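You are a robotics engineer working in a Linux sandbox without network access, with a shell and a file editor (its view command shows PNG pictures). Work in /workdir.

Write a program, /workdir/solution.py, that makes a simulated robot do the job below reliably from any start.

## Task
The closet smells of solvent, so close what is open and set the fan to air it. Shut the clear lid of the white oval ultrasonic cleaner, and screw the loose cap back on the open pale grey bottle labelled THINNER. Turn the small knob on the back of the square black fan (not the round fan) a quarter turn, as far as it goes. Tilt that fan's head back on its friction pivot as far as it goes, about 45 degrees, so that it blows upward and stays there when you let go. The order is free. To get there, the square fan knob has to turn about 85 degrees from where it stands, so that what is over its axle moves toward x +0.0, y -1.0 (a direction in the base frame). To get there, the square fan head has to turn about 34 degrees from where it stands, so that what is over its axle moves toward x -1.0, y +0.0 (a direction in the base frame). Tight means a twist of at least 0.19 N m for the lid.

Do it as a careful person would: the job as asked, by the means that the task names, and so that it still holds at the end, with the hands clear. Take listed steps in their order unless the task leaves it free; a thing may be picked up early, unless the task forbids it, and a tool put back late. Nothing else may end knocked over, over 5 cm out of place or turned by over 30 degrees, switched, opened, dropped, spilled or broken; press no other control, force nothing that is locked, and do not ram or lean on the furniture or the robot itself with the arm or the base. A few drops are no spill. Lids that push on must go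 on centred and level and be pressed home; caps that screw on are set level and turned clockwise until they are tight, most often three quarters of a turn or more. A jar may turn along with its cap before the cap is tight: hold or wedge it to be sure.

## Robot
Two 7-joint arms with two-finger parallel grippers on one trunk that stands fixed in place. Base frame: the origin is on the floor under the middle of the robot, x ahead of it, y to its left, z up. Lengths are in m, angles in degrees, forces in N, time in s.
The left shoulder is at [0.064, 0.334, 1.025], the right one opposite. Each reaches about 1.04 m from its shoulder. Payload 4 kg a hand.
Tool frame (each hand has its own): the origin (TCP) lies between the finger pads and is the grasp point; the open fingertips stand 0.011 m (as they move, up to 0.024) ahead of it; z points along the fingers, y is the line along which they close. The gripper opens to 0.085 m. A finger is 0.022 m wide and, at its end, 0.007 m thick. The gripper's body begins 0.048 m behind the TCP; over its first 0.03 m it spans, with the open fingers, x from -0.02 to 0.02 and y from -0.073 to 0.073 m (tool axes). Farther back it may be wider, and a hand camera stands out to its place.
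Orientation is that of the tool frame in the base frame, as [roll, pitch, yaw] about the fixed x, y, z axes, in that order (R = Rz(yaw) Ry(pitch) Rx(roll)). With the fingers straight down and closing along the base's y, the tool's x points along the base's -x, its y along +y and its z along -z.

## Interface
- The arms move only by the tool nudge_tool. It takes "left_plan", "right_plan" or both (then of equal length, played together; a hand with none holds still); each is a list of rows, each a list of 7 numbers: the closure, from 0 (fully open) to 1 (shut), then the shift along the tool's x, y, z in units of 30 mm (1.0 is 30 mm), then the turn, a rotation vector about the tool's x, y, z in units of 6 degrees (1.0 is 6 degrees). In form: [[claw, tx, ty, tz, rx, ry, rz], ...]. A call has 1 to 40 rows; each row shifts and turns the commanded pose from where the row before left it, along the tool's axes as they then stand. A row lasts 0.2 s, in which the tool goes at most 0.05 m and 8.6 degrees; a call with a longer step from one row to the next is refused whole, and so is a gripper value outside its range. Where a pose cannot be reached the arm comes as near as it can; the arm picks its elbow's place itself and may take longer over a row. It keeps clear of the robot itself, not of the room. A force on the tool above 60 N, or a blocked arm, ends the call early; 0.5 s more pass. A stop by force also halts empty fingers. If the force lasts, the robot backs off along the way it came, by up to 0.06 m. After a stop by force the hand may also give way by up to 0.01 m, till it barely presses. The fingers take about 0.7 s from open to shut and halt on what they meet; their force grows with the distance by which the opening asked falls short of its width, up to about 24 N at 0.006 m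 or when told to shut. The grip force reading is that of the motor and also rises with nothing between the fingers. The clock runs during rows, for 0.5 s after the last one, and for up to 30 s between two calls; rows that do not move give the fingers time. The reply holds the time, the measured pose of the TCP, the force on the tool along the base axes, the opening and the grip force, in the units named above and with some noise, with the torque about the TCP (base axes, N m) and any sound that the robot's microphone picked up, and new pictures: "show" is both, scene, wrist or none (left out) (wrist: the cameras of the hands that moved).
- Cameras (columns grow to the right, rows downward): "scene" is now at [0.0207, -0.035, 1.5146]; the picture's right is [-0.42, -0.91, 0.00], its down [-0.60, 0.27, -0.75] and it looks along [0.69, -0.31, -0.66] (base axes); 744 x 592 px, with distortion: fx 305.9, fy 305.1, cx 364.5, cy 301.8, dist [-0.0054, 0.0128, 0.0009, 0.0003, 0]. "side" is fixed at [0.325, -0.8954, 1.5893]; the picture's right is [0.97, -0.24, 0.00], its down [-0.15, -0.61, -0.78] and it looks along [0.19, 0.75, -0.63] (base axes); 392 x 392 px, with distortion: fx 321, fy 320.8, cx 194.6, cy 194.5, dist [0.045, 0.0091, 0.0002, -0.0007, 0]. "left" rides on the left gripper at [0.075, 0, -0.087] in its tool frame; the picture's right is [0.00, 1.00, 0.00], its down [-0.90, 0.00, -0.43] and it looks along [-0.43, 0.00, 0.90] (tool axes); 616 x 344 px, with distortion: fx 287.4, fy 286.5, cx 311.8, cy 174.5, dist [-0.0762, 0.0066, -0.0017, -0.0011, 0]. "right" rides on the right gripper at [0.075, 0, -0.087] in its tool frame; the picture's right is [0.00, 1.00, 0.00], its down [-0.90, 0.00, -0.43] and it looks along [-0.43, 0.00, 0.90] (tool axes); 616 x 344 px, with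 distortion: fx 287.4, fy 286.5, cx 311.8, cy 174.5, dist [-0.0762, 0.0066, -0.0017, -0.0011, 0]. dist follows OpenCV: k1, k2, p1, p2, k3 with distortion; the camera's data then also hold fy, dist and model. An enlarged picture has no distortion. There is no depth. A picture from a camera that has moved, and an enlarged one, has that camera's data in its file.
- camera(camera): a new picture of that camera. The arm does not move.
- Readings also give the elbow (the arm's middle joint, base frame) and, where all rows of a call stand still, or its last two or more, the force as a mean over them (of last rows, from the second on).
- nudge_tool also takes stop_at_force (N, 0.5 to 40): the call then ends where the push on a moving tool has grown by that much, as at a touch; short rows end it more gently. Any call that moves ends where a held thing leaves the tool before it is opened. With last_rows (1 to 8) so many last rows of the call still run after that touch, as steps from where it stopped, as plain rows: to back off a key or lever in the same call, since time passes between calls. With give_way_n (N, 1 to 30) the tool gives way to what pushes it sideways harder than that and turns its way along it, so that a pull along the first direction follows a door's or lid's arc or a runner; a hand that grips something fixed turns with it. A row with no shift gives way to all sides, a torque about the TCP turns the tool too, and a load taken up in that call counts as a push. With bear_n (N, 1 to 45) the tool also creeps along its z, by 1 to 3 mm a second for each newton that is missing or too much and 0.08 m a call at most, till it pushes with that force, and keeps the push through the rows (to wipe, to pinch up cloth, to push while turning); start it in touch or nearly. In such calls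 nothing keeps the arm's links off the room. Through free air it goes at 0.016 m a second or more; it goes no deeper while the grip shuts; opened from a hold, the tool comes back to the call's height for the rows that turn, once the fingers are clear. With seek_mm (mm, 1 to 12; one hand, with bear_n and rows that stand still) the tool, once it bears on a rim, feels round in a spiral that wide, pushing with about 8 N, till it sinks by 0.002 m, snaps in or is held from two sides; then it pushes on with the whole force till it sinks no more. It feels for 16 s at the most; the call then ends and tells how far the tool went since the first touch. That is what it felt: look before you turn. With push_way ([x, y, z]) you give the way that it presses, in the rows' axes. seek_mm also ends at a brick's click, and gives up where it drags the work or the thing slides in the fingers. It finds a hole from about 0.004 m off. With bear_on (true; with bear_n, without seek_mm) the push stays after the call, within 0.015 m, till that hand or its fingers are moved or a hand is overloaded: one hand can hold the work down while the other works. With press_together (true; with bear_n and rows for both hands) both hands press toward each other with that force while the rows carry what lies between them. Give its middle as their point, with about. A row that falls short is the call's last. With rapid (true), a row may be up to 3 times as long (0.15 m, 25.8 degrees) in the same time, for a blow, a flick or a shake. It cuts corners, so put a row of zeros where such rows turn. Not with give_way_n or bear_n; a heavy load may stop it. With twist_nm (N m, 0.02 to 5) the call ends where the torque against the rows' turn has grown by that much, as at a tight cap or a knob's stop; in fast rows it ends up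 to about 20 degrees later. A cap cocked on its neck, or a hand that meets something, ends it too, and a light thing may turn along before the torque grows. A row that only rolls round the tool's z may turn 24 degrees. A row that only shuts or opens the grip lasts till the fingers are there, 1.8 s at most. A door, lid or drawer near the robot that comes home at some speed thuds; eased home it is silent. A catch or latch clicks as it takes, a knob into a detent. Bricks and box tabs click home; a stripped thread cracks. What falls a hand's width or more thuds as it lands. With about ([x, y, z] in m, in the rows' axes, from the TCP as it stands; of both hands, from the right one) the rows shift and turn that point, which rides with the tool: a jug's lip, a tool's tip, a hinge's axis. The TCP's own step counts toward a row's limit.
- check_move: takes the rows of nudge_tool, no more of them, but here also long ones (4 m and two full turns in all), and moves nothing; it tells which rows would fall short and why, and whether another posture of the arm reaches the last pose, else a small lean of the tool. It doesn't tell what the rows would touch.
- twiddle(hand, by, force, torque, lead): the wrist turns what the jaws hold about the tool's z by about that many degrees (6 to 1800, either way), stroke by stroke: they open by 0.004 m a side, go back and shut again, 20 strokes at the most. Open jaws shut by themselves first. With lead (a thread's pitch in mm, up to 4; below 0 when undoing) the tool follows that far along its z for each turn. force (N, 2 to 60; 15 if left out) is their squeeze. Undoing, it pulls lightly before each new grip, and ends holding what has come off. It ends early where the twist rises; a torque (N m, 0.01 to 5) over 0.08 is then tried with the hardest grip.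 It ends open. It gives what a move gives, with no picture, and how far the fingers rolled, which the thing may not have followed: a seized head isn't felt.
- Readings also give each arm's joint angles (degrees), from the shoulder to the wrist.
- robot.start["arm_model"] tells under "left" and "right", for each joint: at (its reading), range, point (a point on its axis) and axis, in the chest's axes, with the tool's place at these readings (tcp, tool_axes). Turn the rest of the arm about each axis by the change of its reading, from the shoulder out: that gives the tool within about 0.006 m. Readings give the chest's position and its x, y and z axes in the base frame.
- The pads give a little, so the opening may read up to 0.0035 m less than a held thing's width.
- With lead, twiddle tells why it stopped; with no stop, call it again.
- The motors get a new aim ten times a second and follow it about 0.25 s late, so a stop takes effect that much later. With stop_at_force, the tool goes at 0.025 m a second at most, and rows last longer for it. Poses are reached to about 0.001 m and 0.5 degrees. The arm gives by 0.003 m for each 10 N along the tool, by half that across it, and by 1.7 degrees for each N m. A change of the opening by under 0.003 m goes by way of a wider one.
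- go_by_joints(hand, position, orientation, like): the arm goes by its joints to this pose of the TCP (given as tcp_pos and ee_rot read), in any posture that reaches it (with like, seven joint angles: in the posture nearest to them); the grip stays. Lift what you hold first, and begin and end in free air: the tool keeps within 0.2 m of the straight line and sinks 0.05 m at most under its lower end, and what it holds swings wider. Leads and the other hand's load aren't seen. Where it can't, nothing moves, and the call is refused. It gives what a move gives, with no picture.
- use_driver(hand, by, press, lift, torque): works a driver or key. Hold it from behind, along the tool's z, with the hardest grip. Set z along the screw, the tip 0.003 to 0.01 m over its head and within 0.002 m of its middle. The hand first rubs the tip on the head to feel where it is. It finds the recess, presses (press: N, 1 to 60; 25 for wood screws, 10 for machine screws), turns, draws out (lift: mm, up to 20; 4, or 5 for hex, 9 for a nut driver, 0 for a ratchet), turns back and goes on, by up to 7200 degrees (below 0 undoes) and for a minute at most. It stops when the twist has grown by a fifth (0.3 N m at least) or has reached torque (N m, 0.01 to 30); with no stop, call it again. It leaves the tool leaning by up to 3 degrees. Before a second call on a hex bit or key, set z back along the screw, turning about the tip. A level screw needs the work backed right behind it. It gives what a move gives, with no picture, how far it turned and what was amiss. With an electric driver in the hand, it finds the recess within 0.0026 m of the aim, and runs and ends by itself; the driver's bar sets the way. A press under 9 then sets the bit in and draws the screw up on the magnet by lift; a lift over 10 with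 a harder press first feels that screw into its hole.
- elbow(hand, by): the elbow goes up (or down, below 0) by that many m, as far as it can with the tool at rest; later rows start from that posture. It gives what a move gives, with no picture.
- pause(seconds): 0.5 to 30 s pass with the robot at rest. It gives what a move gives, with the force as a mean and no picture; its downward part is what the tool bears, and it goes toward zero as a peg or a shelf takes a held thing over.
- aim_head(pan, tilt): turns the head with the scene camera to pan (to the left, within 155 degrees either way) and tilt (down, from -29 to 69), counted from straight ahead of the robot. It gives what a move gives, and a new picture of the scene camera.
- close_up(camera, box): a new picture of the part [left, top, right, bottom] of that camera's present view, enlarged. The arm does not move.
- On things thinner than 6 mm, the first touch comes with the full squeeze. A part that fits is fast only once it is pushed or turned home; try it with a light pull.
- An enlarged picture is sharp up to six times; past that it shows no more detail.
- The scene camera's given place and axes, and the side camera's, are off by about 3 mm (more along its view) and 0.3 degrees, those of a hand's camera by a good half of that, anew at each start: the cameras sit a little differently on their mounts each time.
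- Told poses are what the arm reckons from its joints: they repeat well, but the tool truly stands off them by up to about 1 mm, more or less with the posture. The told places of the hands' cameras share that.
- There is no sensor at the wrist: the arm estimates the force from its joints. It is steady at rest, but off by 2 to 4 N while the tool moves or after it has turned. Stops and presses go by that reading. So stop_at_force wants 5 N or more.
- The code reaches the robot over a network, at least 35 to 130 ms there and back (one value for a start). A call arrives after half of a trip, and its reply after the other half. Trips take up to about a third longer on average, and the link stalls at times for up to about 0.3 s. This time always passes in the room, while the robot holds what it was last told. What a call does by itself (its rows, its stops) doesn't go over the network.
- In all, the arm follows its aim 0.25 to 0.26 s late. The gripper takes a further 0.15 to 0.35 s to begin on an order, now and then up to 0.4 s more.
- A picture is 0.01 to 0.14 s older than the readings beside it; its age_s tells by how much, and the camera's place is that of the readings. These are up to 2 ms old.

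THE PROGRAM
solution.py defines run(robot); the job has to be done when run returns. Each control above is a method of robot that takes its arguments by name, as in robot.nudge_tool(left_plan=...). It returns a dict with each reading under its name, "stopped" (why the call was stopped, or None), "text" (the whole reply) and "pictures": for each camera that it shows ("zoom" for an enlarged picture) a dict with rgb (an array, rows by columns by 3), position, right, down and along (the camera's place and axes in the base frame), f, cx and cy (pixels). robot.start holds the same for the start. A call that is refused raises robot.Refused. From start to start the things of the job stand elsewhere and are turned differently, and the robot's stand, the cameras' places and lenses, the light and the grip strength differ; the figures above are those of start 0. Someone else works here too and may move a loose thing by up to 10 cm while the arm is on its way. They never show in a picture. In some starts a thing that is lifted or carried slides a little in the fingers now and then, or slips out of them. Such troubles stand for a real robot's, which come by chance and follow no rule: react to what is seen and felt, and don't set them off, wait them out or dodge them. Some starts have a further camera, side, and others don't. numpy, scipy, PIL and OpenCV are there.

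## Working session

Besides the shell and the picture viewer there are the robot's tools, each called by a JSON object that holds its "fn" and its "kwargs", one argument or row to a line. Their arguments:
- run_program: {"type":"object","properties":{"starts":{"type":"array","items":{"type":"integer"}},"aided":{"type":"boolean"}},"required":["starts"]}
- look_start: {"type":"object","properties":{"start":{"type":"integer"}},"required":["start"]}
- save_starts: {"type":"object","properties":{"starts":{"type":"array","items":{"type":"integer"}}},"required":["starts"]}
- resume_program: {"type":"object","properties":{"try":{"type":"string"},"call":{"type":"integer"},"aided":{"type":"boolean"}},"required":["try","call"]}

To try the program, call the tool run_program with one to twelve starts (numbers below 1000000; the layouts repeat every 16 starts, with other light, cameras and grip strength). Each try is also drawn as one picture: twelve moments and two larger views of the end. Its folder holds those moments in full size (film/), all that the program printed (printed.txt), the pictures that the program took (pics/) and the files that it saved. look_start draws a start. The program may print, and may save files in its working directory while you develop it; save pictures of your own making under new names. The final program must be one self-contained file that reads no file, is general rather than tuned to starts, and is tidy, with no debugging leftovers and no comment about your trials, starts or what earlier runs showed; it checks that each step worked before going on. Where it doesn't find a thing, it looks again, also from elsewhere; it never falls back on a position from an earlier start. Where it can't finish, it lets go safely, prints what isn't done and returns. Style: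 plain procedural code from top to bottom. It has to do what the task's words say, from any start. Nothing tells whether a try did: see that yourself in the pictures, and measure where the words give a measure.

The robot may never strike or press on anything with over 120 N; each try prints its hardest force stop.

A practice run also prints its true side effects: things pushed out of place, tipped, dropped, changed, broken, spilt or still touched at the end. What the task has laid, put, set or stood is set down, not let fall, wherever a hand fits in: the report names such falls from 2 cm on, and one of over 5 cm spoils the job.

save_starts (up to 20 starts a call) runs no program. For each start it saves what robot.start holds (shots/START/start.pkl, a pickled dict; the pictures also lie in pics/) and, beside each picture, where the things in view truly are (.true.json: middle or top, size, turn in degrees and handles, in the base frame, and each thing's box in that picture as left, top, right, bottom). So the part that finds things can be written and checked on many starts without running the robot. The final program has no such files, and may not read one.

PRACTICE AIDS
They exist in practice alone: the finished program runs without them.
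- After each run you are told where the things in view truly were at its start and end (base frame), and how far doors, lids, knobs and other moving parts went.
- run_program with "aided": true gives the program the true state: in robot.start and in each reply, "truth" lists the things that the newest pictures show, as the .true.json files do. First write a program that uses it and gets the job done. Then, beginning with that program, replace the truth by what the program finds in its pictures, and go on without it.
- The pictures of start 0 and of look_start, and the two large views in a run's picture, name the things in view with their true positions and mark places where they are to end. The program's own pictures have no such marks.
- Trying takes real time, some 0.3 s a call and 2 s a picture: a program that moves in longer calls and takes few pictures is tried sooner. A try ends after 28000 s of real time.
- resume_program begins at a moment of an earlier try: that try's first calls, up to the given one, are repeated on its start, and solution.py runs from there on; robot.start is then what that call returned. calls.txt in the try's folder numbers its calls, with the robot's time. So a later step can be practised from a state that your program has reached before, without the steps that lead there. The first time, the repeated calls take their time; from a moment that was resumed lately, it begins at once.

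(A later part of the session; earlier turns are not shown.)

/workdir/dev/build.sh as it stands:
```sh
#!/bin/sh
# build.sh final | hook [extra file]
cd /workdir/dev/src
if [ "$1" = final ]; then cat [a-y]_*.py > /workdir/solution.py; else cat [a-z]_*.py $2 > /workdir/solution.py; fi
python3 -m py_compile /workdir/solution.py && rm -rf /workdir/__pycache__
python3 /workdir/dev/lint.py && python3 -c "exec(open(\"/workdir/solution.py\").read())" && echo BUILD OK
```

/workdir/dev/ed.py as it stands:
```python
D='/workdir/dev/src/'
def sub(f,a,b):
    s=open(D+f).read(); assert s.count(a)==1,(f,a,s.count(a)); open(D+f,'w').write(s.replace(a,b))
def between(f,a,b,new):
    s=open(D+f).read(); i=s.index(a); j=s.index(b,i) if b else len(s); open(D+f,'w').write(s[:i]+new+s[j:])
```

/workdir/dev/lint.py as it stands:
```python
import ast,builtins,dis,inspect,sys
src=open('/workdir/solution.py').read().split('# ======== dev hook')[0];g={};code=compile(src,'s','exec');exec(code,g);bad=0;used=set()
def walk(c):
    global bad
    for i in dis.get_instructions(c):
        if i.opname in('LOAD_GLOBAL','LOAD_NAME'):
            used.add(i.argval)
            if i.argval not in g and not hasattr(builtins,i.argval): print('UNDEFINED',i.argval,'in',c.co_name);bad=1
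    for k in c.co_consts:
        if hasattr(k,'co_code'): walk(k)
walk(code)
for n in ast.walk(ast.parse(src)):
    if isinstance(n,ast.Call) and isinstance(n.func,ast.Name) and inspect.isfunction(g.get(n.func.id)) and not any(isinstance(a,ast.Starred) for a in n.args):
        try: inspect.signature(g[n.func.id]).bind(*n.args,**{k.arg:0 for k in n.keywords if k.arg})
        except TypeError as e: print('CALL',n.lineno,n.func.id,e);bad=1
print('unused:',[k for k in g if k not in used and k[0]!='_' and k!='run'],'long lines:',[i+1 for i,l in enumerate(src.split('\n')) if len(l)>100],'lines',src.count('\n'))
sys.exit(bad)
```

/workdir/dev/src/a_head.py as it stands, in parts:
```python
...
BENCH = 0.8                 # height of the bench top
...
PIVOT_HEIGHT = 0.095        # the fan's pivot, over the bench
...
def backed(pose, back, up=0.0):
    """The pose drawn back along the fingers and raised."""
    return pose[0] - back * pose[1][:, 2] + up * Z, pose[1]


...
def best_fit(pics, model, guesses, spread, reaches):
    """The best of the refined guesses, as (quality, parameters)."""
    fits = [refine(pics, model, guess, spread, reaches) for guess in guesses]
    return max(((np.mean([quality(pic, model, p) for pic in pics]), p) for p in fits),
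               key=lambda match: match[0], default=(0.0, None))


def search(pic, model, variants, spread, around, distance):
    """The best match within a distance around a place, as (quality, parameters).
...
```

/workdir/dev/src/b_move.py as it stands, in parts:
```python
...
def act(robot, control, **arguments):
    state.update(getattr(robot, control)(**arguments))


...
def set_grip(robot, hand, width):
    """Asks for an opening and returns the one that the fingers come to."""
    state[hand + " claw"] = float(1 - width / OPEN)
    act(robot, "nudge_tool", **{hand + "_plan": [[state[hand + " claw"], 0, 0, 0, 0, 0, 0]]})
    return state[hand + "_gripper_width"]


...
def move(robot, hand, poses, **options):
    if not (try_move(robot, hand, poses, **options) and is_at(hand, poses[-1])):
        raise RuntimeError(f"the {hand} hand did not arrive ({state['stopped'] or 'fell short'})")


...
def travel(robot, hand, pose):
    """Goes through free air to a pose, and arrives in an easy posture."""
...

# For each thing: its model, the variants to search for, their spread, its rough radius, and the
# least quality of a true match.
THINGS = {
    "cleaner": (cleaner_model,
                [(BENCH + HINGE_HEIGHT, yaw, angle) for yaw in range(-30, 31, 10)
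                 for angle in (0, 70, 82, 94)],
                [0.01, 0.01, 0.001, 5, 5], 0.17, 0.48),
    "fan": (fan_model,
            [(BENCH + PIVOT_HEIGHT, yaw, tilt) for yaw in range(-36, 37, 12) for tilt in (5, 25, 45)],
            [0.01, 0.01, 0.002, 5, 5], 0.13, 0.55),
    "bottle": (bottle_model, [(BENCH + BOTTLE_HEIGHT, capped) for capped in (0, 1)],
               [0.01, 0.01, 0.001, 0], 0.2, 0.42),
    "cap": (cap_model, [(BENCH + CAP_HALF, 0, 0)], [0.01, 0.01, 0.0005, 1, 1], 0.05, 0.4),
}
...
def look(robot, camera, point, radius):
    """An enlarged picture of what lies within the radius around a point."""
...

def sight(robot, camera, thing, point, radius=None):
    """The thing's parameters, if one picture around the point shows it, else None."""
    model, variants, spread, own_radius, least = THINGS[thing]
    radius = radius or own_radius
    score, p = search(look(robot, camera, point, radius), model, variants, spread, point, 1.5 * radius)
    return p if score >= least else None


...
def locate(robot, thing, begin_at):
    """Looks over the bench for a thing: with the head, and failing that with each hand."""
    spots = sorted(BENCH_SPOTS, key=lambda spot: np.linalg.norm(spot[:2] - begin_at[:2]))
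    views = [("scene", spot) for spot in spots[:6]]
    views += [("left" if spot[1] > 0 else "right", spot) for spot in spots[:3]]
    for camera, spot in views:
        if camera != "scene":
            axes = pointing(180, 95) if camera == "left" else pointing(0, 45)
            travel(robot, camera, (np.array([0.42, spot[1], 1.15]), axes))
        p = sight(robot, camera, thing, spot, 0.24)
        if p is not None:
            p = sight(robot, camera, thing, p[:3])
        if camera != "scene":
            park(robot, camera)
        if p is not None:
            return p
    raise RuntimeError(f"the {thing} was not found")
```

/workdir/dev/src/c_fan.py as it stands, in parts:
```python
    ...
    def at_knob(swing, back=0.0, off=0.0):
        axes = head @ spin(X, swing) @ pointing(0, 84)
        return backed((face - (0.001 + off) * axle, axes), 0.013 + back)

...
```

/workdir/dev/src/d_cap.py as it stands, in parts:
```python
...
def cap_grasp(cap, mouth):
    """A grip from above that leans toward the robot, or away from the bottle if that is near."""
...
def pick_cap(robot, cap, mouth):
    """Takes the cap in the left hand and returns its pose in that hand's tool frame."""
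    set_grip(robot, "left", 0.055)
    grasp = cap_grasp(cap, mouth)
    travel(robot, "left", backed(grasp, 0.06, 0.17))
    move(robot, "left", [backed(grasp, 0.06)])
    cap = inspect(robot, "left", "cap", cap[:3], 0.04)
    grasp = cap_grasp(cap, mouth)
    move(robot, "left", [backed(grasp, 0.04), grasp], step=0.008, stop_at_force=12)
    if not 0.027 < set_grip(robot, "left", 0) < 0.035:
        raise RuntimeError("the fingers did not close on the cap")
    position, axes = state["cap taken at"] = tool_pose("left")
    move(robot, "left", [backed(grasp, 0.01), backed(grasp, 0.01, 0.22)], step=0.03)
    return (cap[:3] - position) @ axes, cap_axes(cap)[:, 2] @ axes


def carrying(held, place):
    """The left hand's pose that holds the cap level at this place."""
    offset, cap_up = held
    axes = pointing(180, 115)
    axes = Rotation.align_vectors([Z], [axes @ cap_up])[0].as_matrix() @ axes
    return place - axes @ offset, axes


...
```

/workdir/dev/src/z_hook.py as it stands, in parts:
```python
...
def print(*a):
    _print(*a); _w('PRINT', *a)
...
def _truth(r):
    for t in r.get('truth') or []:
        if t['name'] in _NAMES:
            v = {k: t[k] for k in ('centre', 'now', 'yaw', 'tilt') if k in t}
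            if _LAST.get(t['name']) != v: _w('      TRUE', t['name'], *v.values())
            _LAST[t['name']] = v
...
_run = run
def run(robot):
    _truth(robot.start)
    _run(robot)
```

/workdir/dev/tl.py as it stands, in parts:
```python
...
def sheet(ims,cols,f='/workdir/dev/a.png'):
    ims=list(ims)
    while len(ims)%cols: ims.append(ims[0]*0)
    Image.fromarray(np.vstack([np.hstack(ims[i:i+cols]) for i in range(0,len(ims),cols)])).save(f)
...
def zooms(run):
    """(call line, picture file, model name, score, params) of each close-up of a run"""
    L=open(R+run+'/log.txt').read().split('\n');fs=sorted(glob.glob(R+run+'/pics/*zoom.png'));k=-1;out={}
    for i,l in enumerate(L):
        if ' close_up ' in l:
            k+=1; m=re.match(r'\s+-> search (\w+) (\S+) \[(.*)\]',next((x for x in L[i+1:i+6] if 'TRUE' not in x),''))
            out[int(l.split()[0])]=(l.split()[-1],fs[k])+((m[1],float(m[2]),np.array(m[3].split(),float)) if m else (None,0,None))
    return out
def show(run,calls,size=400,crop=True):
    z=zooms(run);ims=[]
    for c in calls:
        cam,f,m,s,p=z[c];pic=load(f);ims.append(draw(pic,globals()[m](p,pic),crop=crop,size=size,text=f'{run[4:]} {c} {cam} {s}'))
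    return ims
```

```bash
cd /workdir/dev; cat > e1.py <<'EOF'
from ed import *
sub('b_move.py','def sight(robot, camera, thing, point, radius=None):','def sight(robot, camera, thing, point, radius=None, least=0.38):')
sub('b_move.py','model, variants, spread, own_radius, least = THINGS[thing]','model, variants, spread, own_radius = THINGS[thing]')
sub('b_move.py','# For each thing: its model, the variants to search for, their spread, its rough radius, and the\n# least quality of a true match.','# For each thing: its model, the variants to search for, their spread, and its rough radius.')
sub('b_move.py','0.17, 0.48)','0.17)')
sub('b_move.py','0.13, 0.55)','0.13)')
sub('b_move.py','0.2, 0.42)','0.2)')
sub('b_move.py','0.05, 0.4)','0.05)')
sub('b_move.py','p = sight(robot, camera, thing, p[:3])','p = sight(robot, camera, thing, p[:3], least=0.52)')
EOF
python3 e1.py; ./build.sh final; awk 'length>100{print FILENAME": "$0}' src/[a-y]*.py
cat > x2.py <<'EOF'

shut_cleaner = turn_knob = tilt_fan = lambda robot: None
EOF
./build.sh hook ../x2.py
```

```text
unused: [] long lines: [241, 349, 404, 410, 442, 451, 563, 671, 672, 705, 761] lines 806
BUILD OK
src/a_head.py:             change = np.linalg.solve(weighted @ slopes + np.eye(len(shift)), weighted @ gaps - shift)
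src/b_move.py:     """Joint angles for a pose, with the elbow up; the wrist bends back for a hand that lies flat."""
src/b_move.py:             [(BENCH + PIVOT_HEIGHT, yaw, tilt) for yaw in range(-36, 37, 12) for tilt in (5, 25, 45)],
src/b_move.py: BENCH_SPOTS = [np.array([x, y, BENCH + 0.08]) for x in (0.5, 0.8) for y in (-0.55, -0.25, 0.05, 0.35)]
src/b_move.py:     act(robot, "close_up", camera=camera, box=[int(v) for v in (*(middle - half), *(middle + half))])
src/b_move.py:     score, p = search(look(robot, camera, point, radius), model, variants, spread, point, 1.5 * radius)
src/c_fan.py:     move(robot, "right", [at_knob(-20, 0.07, 0.01), at_knob(-58, 0.04, 0.01), at_knob(-58, 0, 0.01)])
src/d_cap.py:     guesses = [np.r_[middle + axes @ slide, tip[:2]] for slide in 0.005 * np.array([0 * X, X, -X, Z, -Z])]
src/d_cap.py:     score, cap = best_fit(pics, cap_model, guesses, [0.005] * 3 + [10] * 2, (16, 12, 9, 7, 5, 3, 2, 2))
src/d_cap.py:         ready, near, home = (carrying(held, mouth + height * Z) for height in (0.036, 0.017, -0.009))
src/d_cap.py:     """The right hand holds the bottle, drawn out a little to make room for the upright left hand."""
unused: [] long lines: [241, 349, 404, 410, 442, 451, 563, 671, 672, 705, 761] lines 808
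BUILD OK
```

{"fn": "resume_program", "kwargs": {
  "try": "018_start0",
  "call": 56
}}

```text
start 0: the program crashed; ended at 99 s after 0 calls; force stops 0; side effects: thinner/cap on the floor; picture: runs/019_start0/film.png
truly, at the start (base frame, m): ultrasonic cleaner lid middle [0.868, -0.237, 0.99], turned to 94.0 degrees (shut 0.0, open 100.0); thinner bottle middle [0.546, 0.059, 0.894], turned -95.0 degrees; square fan knob middle [0.487, -0.479, 0.936], turned to 0.0 degrees (shut 0.0, open 90.0); square fan head middle [0.522, -0.52, 0.895], turned to 8.0 degrees (shut -30.0, open 45.0); support raft middle [0.69, 0.04, 1.294], turned -90.0 degrees; tapered printer hood middle [0.706, 0.082, 1.104], turned -91.0 degrees; support raft middle [0.67, 0.125, 1.279], turned -90.0 degrees; parts tray middle [0.7, 0.094, 1.277], turned -91.0 degrees; wash jar lid middle [0.672, -0.103, 0.887], turned -90.0 degrees; tapered printer clean button middle [0.601, 0.053, 0.849], slid to -0.0 (shut 0.0, open 0.002); plastic scraper middle [0.48, -0.159, 0.808], turned -148.0 degrees; drill bit card middle [0.805, -0.09, 1.304], turned -90.0 degrees; lid middle [0.45, 0.11, 0.811], turned -90.0 degrees; tapered printer power button middle [0.603, 0.123, 0.849], slid to -0.0 (shut 0.0, open 0.002); tapered printer middle [0.706, 0.082, 1.015], turned -91.0 degrees; wash jar middle [0.672, -0.103, 0.846], turned -90.0 degrees
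truly, at the end (base frame, m): ultrasonic cleaner lid middle [0.868, -0.237, 0.99], turned to 94.0 degrees (shut 0.0, open 100.0); thinner bottle middle [0.546, 0.059, 0.894], turned -95.0 degrees; square fan knob middle [0.487, -0.479, 0.936], turned to 0.0 degrees (shut 0.0, open 90.0); square fan head middle [0.522, -0.52, 0.895], turned to 8.0 degrees (shut -30.0, open 45.0); printed turret middle [0.454, 0.293, 0.816], turned -90.0 degrees; printed collar middle [0.467, 0.32, 0.809], turned 110.0 degrees; printed collar middle [0.441, 0.27, 0.808], turned 160.0 degrees; printed collar middle [0.46, 0.257, 0.812], turned 60.0 degrees; printed collar middle [0.496, 0.307, 0.814], turned 10.0 degrees; printed turret middle [0.489, 0.268, 0.818], turned -40.0 degrees; parts dish middle [0.478, 0.285, 0.808], turned -90.0 degrees; support raft middle [0.67, 0.125, 1.279], turned -90.0 degrees; support raft middle [0.715, 0.452, 1.259], turned -86.0 degrees; wash basket middle [0.69, -0.79, 1.093], turned -100.0 degrees; square fan middle [0.52, -0.52, 0.853], turned 90.0 degrees; wrapped screen middle [0.595, 0.515, 0.883], turned -89.0 degrees
truly, parts that move: ultrasonic cleaner lid turns from 0 (shut) to 100 (open) degrees: 94 at the start, 94 to 94 on the way, 94 at the end; square fan knob turns from 0 (shut) to 90 (open) degrees: 0 at the start, 0 to 0 on the way, 0 at the end; square fan head turns from -30 (shut) to 45 (open) degrees: 8 at the start, 8 to 8 on the way, 8 at the end; tapered printer clean button slides from 0 (shut) to 2 (open) mm: -0 at the start, -0 to -0 on the way, -0 at the end; tapered printer power button slides from 0 (shut) to 2 (open) mm: -0 at the start, -0 to -0 on the way, -0 at the end; black tweezers leg turns from 0 (shut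) to 2 (open) degrees: -0 at the start, -0 to -0 on the way, -0 at the end; yellow tweezers leg turns from 0 (shut) to 2 (open) degrees: -0 at the start, -0 to -0 on the way, -0 at the end; airbrush trigger slides from 0 (shut) to 3 (open) mm: -0 at the start, -0 to -0 on the way, -0 at the end
Traceback (most recent call last):
  File "solution.py", line 860, in run
    _run(robot)
    ~~~~^^^^^^^
  File "solution.py", line 792, in run
    note_camera(camera)
    ~~~~~~~~~~~^^^^^^^^
  File "solution.py", line 415, in note_camera
    pic = state["pictures"][camera]
          ~~~~~~~~~~~~~~~~~^^^^^^^^
KeyError: 'scene'
```

```bash
cd /workdir/dev; cat > e1.py <<'EOF'
from ed import *
sub('z_hook.py','''    _truth(robot.start)
    _run(robot)''','''    _truth(robot.start)
    for c in ("scene", "left", "right"):
        if c not in robot.start["pictures"]:
            robot.start["pictures"][c] = robot.camera(camera=c)["pictures"][c]
    _run(robot)''')
sub('a_head.py','''            change = np.linalg.solve(weighted @ slopes + np.eye(len(shift)), weighted @ gaps - shift)''','''            change = np.linalg.solve(weighted @ slopes + np.eye(len(shift)),
                                     weighted @ gaps - shift)''')
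sub('b_move.py','"""Joint angles for a pose, with the elbow up; the wrist bends back for a hand that lies flat."""','"""Joint angles for a pose, with the elbow up; the wrist bends back if the hand lies flat."""')
sub('b_move.py','''[(BENCH + PIVOT_HEIGHT, yaw, tilt) for yaw in range(-36, 37, 12) for tilt in (5, 25, 45)],''','''[(BENCH + PIVOT_HEIGHT, yaw, tilt) for yaw in range(-36, 37, 12)
             for tilt in (5, 25, 45)],''')
sub('b_move.py','''BENCH_SPOTS = [np.array([x, y, BENCH + 0.08]) for x in (0.5, 0.8) for y in (-0.55, -0.25, 0.05, 0.35)]''','''BENCH_SPOTS = [np.array([x, y, BENCH + 0.08])
               for x in (0.5, 0.8) for y in (-0.55, -0.25, 0.05, 0.35)]''')
sub('b_move.py','''    act(robot, "close_up", camera=camera, box=[int(v) for v in (*(middle - half), *(middle + half))])''','''    box = np.r_[middle - half, middle + half].astype(int).tolist()
    act(robot, "close_up", camera=camera, box=box)''')
sub('b_move.py','''    score, p = search(look(robot, camera, point, radius), model, variants, spread, point, 1.5 * radius)''','''    pic = look(robot, camera, point, radius)
    score, p = search(pic, model, variants, spread, point, 1.5 * radius)''')
sub('c_fan.py','''    move(robot, "right", [at_knob(-20, 0.07, 0.01), at_knob(-58, 0.04, 0.01), at_knob(-58, 0, 0.01)])''','''    move(robot, "right", [at_knob(-20, 0.07, 0.01), at_knob(-58, 0.04, 0.01),
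                          at_knob(-58, 0, 0.01)])''')
sub('d_cap.py','''    guesses = [np.r_[middle + axes @ slide, tip[:2]] for slide in 0.005 * np.array([0 * X, X, -X, Z, -Z])]
    score, cap = best_fit(pics, cap_model, guesses, [0.005] * 3 + [10] * 2, (16, 12, 9, 7, 5, 3, 2, 2))''','''    guesses = [np.r_[middle + 0.005 * axes @ slide, tip[:2]] for slide in (0 * X, X, -X, Z, -Z)]
    score, cap = best_fit(pics, cap_model, guesses, [0.005, 0.005, 0.005, 10, 10],
                          (16, 12, 9, 7, 5, 3, 2, 2))''')
sub('d_cap.py','''        ready, near, home = (carrying(held, mouth + height * Z) for height in (0.036, 0.017, -0.009))''','''        ready, near, home = (carrying(held, mouth + up * Z) for up in (0.036, 0.017, -0.009))''')
sub('d_cap.py','"""The right hand holds the bottle, drawn out a little to make room for the upright left hand."""','"""The right hand holds the bottle, drawn out a little to make room for the left hand."""')
EOF
python3 e1.py; ./build.sh hook ../x2.py
```

```text
unused: [] long lines: [] lines 815
BUILD OK
```

{"fn": "resume_program", "kwargs": {
  "try": "018_start0",
  "call": 56
}}

```text
start 0: the program ran to its end; ended at 228 s after 60 calls; force stops 2, the hardest at 62 N; side effects: thinner/cap on the floor; printer b plate came off; picture: runs/020_start0/film.png
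truly, at the start (base frame, m): ultrasonic cleaner lid middle [0.868, -0.237, 0.99], turned to 94.0 degrees (shut 0.0, open 100.0); thinner bottle middle [0.546, 0.059, 0.894], turned -95.0 degrees; square fan knob middle [0.487, -0.479, 0.936], turned to 0.0 degrees (shut 0.0, open 90.0); square fan head middle [0.522, -0.52, 0.895], turned to 8.0 degrees (shut -30.0, open 45.0); support raft middle [0.69, 0.04, 1.294], turned -90.0 degrees; tapered printer hood middle [0.706, 0.082, 1.104], turned -91.0 degrees; support raft middle [0.67, 0.125, 1.279], turned -90.0 degrees; parts tray middle [0.7, 0.094, 1.277], turned -91.0 degrees; wash jar lid middle [0.672, -0.103, 0.887], turned -90.0 degrees; tapered printer clean button middle [0.601, 0.053, 0.849], slid to -0.0 (shut 0.0, open 0.002); plastic scraper middle [0.48, -0.159, 0.808], turned -148.0 degrees; drill bit card middle [0.805, -0.09, 1.304], turned -90.0 degrees; lid middle [0.45, 0.11, 0.811], turned -90.0 degrees; tapered printer power button middle [0.603, 0.123, 0.849], slid to -0.0 (shut 0.0, open 0.002); tapered printer middle [0.706, 0.082, 1.015], turned -91.0 degrees; wash jar middle [0.672, -0.103, 0.846], turned -90.0 degrees
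truly, at the end (base frame, m): ultrasonic cleaner lid middle [0.868, -0.237, 0.99], turned to 94.0 degrees (shut 0.0, open 100.0); thinner bottle middle [0.546, 0.059, 0.894], turned -95.0 degrees; square fan knob middle [0.487, -0.479, 0.936], turned to 0.0 degrees (shut 0.0, open 90.0); square fan head middle [0.522, -0.52, 0.895], turned to 8.0 degrees (shut -30.0, open 45.0); printed turret middle [0.454, 0.293, 0.816], turned -90.0 degrees; printed collar middle [0.467, 0.32, 0.809], turned 110.0 degrees; printed collar middle [0.441, 0.27, 0.808], turned 160.0 degrees; printed collar middle [0.46, 0.257, 0.812], turned 60.0 degrees; printed collar middle [0.496, 0.307, 0.814], turned 10.0 degrees; printed turret middle [0.489, 0.268, 0.818], turned -40.0 degrees; parts dish middle [0.478, 0.285, 0.808], turned -90.0 degrees; support raft middle [0.715, 0.452, 1.259], turned -86.0 degrees; wash basket middle [0.69, -0.79, 1.093], turned -100.0 degrees; square fan middle [0.52, -0.52, 0.853], turned 90.0 degrees; support raft middle [0.712, 0.143, 1.279], turned -99.0 degrees; wrapped screen middle [0.595, 0.515, 0.883], turned -89.0 degrees
truly, parts that move: ultrasonic cleaner lid turns from 0 (shut) to 100 (open) degrees: 94 at the start, 94 to 94 on the way, 94 at the end; square fan knob turns from 0 (shut) to 90 (open) degrees: 0 at the start, 0 to 0 on the way, 0 at the end; square fan head turns from -30 (shut) to 45 (open) degrees: 8 at the start, 8 to 8 on the way, 8 at the end; tapered printer clean button slides from 0 (shut) to 2 (open) mm: -0 at the start, -0 to -0 on the way, -0 at the end; tapered printer power button slides from 0 (shut) to 2 (open) mm: -0 at the start, -0 to -0 on the way, -0 at the end; square fan rotor turns from 0 (shut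) to 360 (open) degrees: -0 at the start, -0 to -0 on the way, -0 at the end; tapered printer print button slides from 0 (shut) to 2 (open) mm: -0 at the start, -0 to -0 on the way, -0 at the end
Trouble in screwing the cap on the bottle: the left arm was stopped (stopped (left hand): the force on the tool passed its limit at 62 N (the readings are from after the stop); the commanded pose is now the measured one).
Trouble in screwing the cap on the bottle: the left arm was stopped (stopped (left hand): the force on the tool passed its limit at 61 N (the readings are from after the stop); the commanded pose is now the measured one).
Trouble in screwing the cap on the bottle: the cap was not found.
Not done: screwing the cap on the bottle.
```

```bash
cd /workdir; grep -E "PRINT|search|go_by|REFUS" runs/020_start0/log.txt | cut -c1-150 | head -40
```

```text
   -> search bottle_model 0.79 [0.5456 0.0619 0.9876 0.    ]
   -> search bottle_model 0.8 [0.5457 0.0618 0.9874 0.    ]
   -> search cap_model 0.46 [ 0.7179  0.0765  0.811   0.1027 -0.4166]
   -> search cap_model 0.46 [ 0.7173  0.0764  0.811   0.3995 -1.5246]
   -> search cap_model 0.45 [ 0.7073  0.0776  0.811  -0.0659 -0.7335]
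   -> search cap_model 0.51 [ 0.7071  0.0778  0.8111  0.2497 -1.5332]
   -> search cap_model 0.39 [ 0.6012  0.343   0.811   0.0169 -0.0251]
   -> search cap_model 0.4 [ 0.6013  0.3424  0.811  -0.0364 -0.0908]
   -> search cap_model 0.43 [ 0.4941 -0.3046  0.811   0.0468 -0.0292]
   -> search cap_model 0.31 [ 0.4931 -0.3048  0.811   0.0945 -0.0258]
   -> search cap_model 0.48 [ 0.7092  0.0669  0.811   0.1641 -1.1141]
   -> search cap_model 0.52 [ 0.712   0.0789  0.811   0.1843 -1.5228]
19 go_by l 0 t 126.2 p [0.6083, 0.1447, 1.093] r [161.2, 13.4, 102.1] F [-12.6, 6.9, 4.4] Mz -0.43 -0.08 w 0.0568 0.1 q [18, 20, 0, 77, -2, 59, -121] 
PRINT Trouble in screwing the cap on the bottle: the left arm was stopped (stopped (left hand): the force on the tool passed its limit at 62 N (the re
20 go_by l 0 t 139.7 p [0.4001, 0.3195, 1.1502] r [179.9, 0.0, -135.0] F [0.8, 2.4, -1.0] Mz -0.29 -0.13 w 0.054 0.1 q [-3, 3, -5, 83, 0, 92, 133] sto
   -> search bottle_model 0.8 [0.5457 0.0614 0.9875 0.    ]
   -> search bottle_model 0.79 [0.5459 0.0614 0.9874 0.    ]
   -> search cap_model 0.42 [ 0.7125  0.0788  0.811   0.0648 -0.4585]
   -> search cap_model 0.52 [ 0.7121  0.0789  0.811  -0.0042 -1.488 ]
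26 go_by l 0 t 156.4 p [0.6163, 0.1415, 1.0978] r [161.6, 15.7, 108.4] F [-16.6, 7.8, 6.9] Mz -0.31 -0.03 w 0.0556 0.1 q [18, 21, 1, 75, -1, 59, -128]
PRINT Trouble in screwing the cap on the bottle: the left arm was stopped (stopped (left hand): the force on the tool passed its limit at 61 N (the re
27 go_by l 0 t 170.3 p [0.4003, 0.3201, 1.15] r [180.0, 0.2, -134.8] F [-1.0, 1.9, -0.7] Mz -0.21 -0.11 w 0.0548 0.0 q [-1, 3, -3, 83, 0, 92, 132] sto
   -> search bottle_model 0.79 [0.5457 0.0614 0.9875 0.    ]
   -> search bottle_model 0.81 [0.5459 0.0615 0.9874 0.    ]
   -> search cap_model 0.44 [ 0.7126  0.079   0.811   0.1396 -0.4613]
   -> search cap_model 0.5 [ 0.7122  0.079   0.811   0.3774 -1.4844]
   -> search cap_model 0.45 [ 0.7125  0.0789  0.811   0.1931 -0.7194]
   -> search cap_model 0.5 [ 0.7122  0.079   0.811   0.393  -1.4909]
   -> search cap_model 0.41 [ 0.4968  0.2744  0.811  -0.0718  0.13  ]
   -> search cap_model 0.33 [ 0.5007  0.3118  0.811   0.0801 -0.1016]
   -> search cap_model 0.44 [ 0.494  -0.3046  0.811   0.05   -0.0283]
   -> search cap_model 0.31 [ 0.4931 -0.3049  0.811   0.0794 -0.0186]
   -> search cap_model 0.52 [ 0.6014  0.3416  0.811   0.0151 -0.0271]
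   -> search cap_model 0.5 [ 0.6016  0.3417  0.811  -0.1068  0.0446]
   -> search cap_model 0.42 [ 1.018  -0.3564  0.811  -0.0057  0.0926]
   -> search cap_model 0.36 [ 1.0193 -0.3536  0.811   0.0876  0.0237]
46 go_by l 0 t 185.9 p [0.4199, 0.0498, 1.1496] r [-180.0, 5.0, -179.9] F [-0.9, 2.2, 1.8] Mz -0.28 -0.09 w 0.0548 0.2 q [38, 17, -2, 67, 4, 91, 139] 
   -> search cap_model 0.5 [ 0.5148 -0.132   0.811   0.0135  0.0056]
   -> search cap_model 0.18 [ 0.5132 -0.1337  0.811   0.2815 -0.245 ]
49 go_by l 0 t 189.0 p [0.3997, 0.3201, 1.15] r [180.0, -0.1, -134.8] F [1.1, 2.0, -0.8] Mz -0.23 -0.06 w 0.0548 0.1 q [5, 3, 4, 83, 0, 92, 133] stops
```

```bash
cd /workdir/dev; cat > t6.py <<'EOF'
from tl import *
ims=[]
for run in ('020_start0','018_start12','018_start0','018_start21'):
    z=zooms(run)
    cs=[c for c,v in z.items() if v[2]=='cap_model']
    cs={'020_start0':[cs[1],cs[5],cs[9],cs[-3],cs[-9],cs[-11]],'018_start12':cs[1:3]+cs[-2:],'018_start0':cs[1:3]+cs[7:9],'018_start21':cs[1:3]}[run]
    ims+=show(run,cs,size=300)
sheet(ims,4)
EOF
python3 t6.py
```

```text
Traceback (most recent call last):
  File "/workdir/dev/t6.py", line 6, in <module>
    cs={'020_start0':[cs[1],cs[5],cs[9],cs[-3],cs[-9],cs[-11]],'018_start12':cs[1:3]+cs[-2:],'018_start0':cs[1:3]+cs[7:9],'018_start21':cs[1:3]}[run]
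                                  ~~^^^
IndexError: list index out of range
```

View /workdir/dev/a.png

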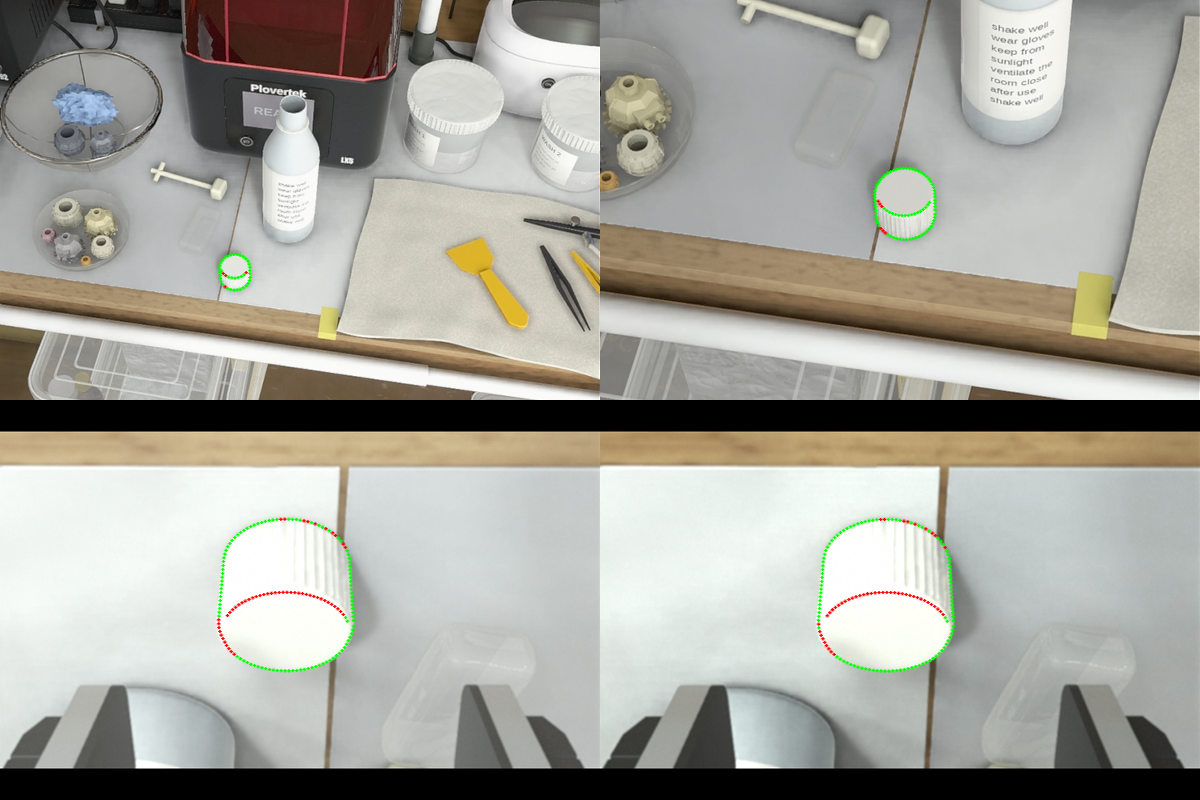

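```bash
cd /workdir/dev; cat > t6.py <<'EOF'
from tl import *
ims=[]
for run,idx in {'020_start0':[1,5,9,19,21,22],'018_start12':[1,2,-2,-1],'018_start0':[1,2,7,8],'018_start21':[1,2]}.items():
    z=zooms(run)
    cs=[c for c,v in z.items() if v[2]=='cap_model']
    ims+=show(run,[cs[i] for i in idx],size=300)
sheet(ims,4)
EOF
python3 t6.py; ls ../runs/020_start0/pics | head -8
```

```text
074_scene.json
074_scene.png
075_left.json
075_left.png
076_right.json
076_right.png
077_zoom.json
077_zoom.png
```

View /workdir/dev/a.png

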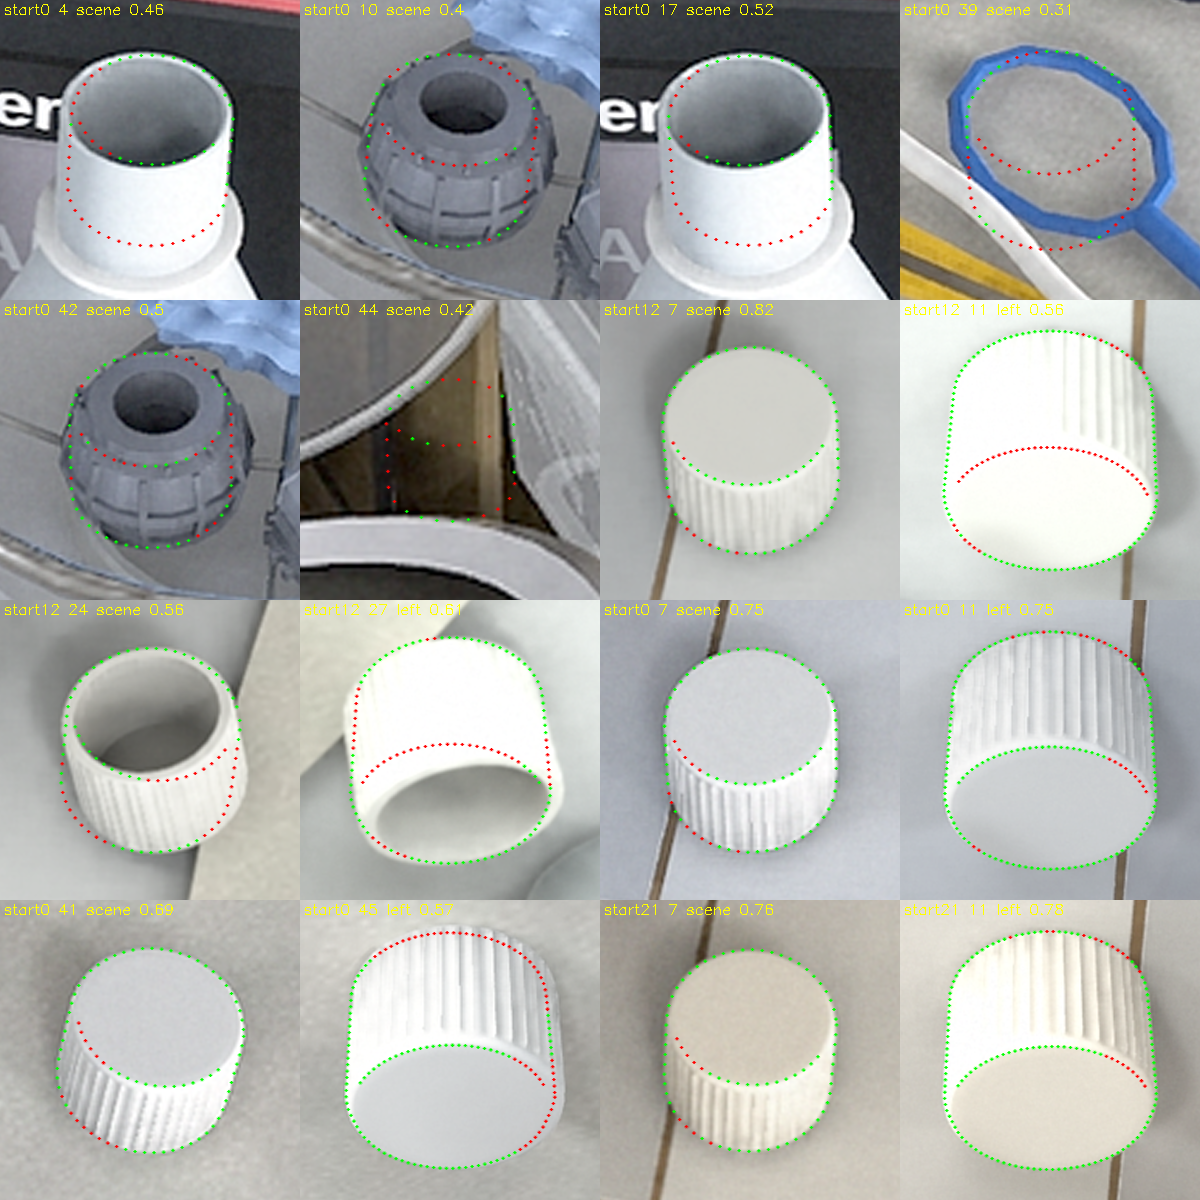

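```bash
cd /workdir/dev; cat > e1.py <<'EOF'
from ed import *
sub('b_move.py','least=0.52)','least=0.58)')
sub('d_cap.py','''    set_grip(robot, "left", 0.055)
    grasp = cap_grasp(cap, mouth)
    travel(robot, "left", backed(grasp, 0.06, 0.17))
    move(robot, "left", [backed(grasp, 0.06)])
''','''    if cap[0] > mouth[0] + 0.12:
        raise RuntimeError("the cap lies too far behind the bottle to be reached safely")
    set_grip(robot, "left", 0.055)
    grasp = cap_grasp(cap, mouth)
    travel(robot, "left", backed(grasp, 0.06, 0.17))
    move(robot, "left", [backed(grasp, 0.06)])
''')
EOF
python3 e1.py; ./build.sh hook; python3 -c "print([(s,s%16) for s in (11008,22017,33026,44021,55032,66042,77052,88061,99070,110079,121083,132099)])"
```

```text
unused: [] long lines: [] lines 817
BUILD OK
[(11008, 0), (22017, 1), (33026, 2), (44021, 5), (55032, 8), (66042, 10), (77052, 12), (88061, 13), (99070, 14), (110079, 15), (121083, 11), (132099, 3)]
```

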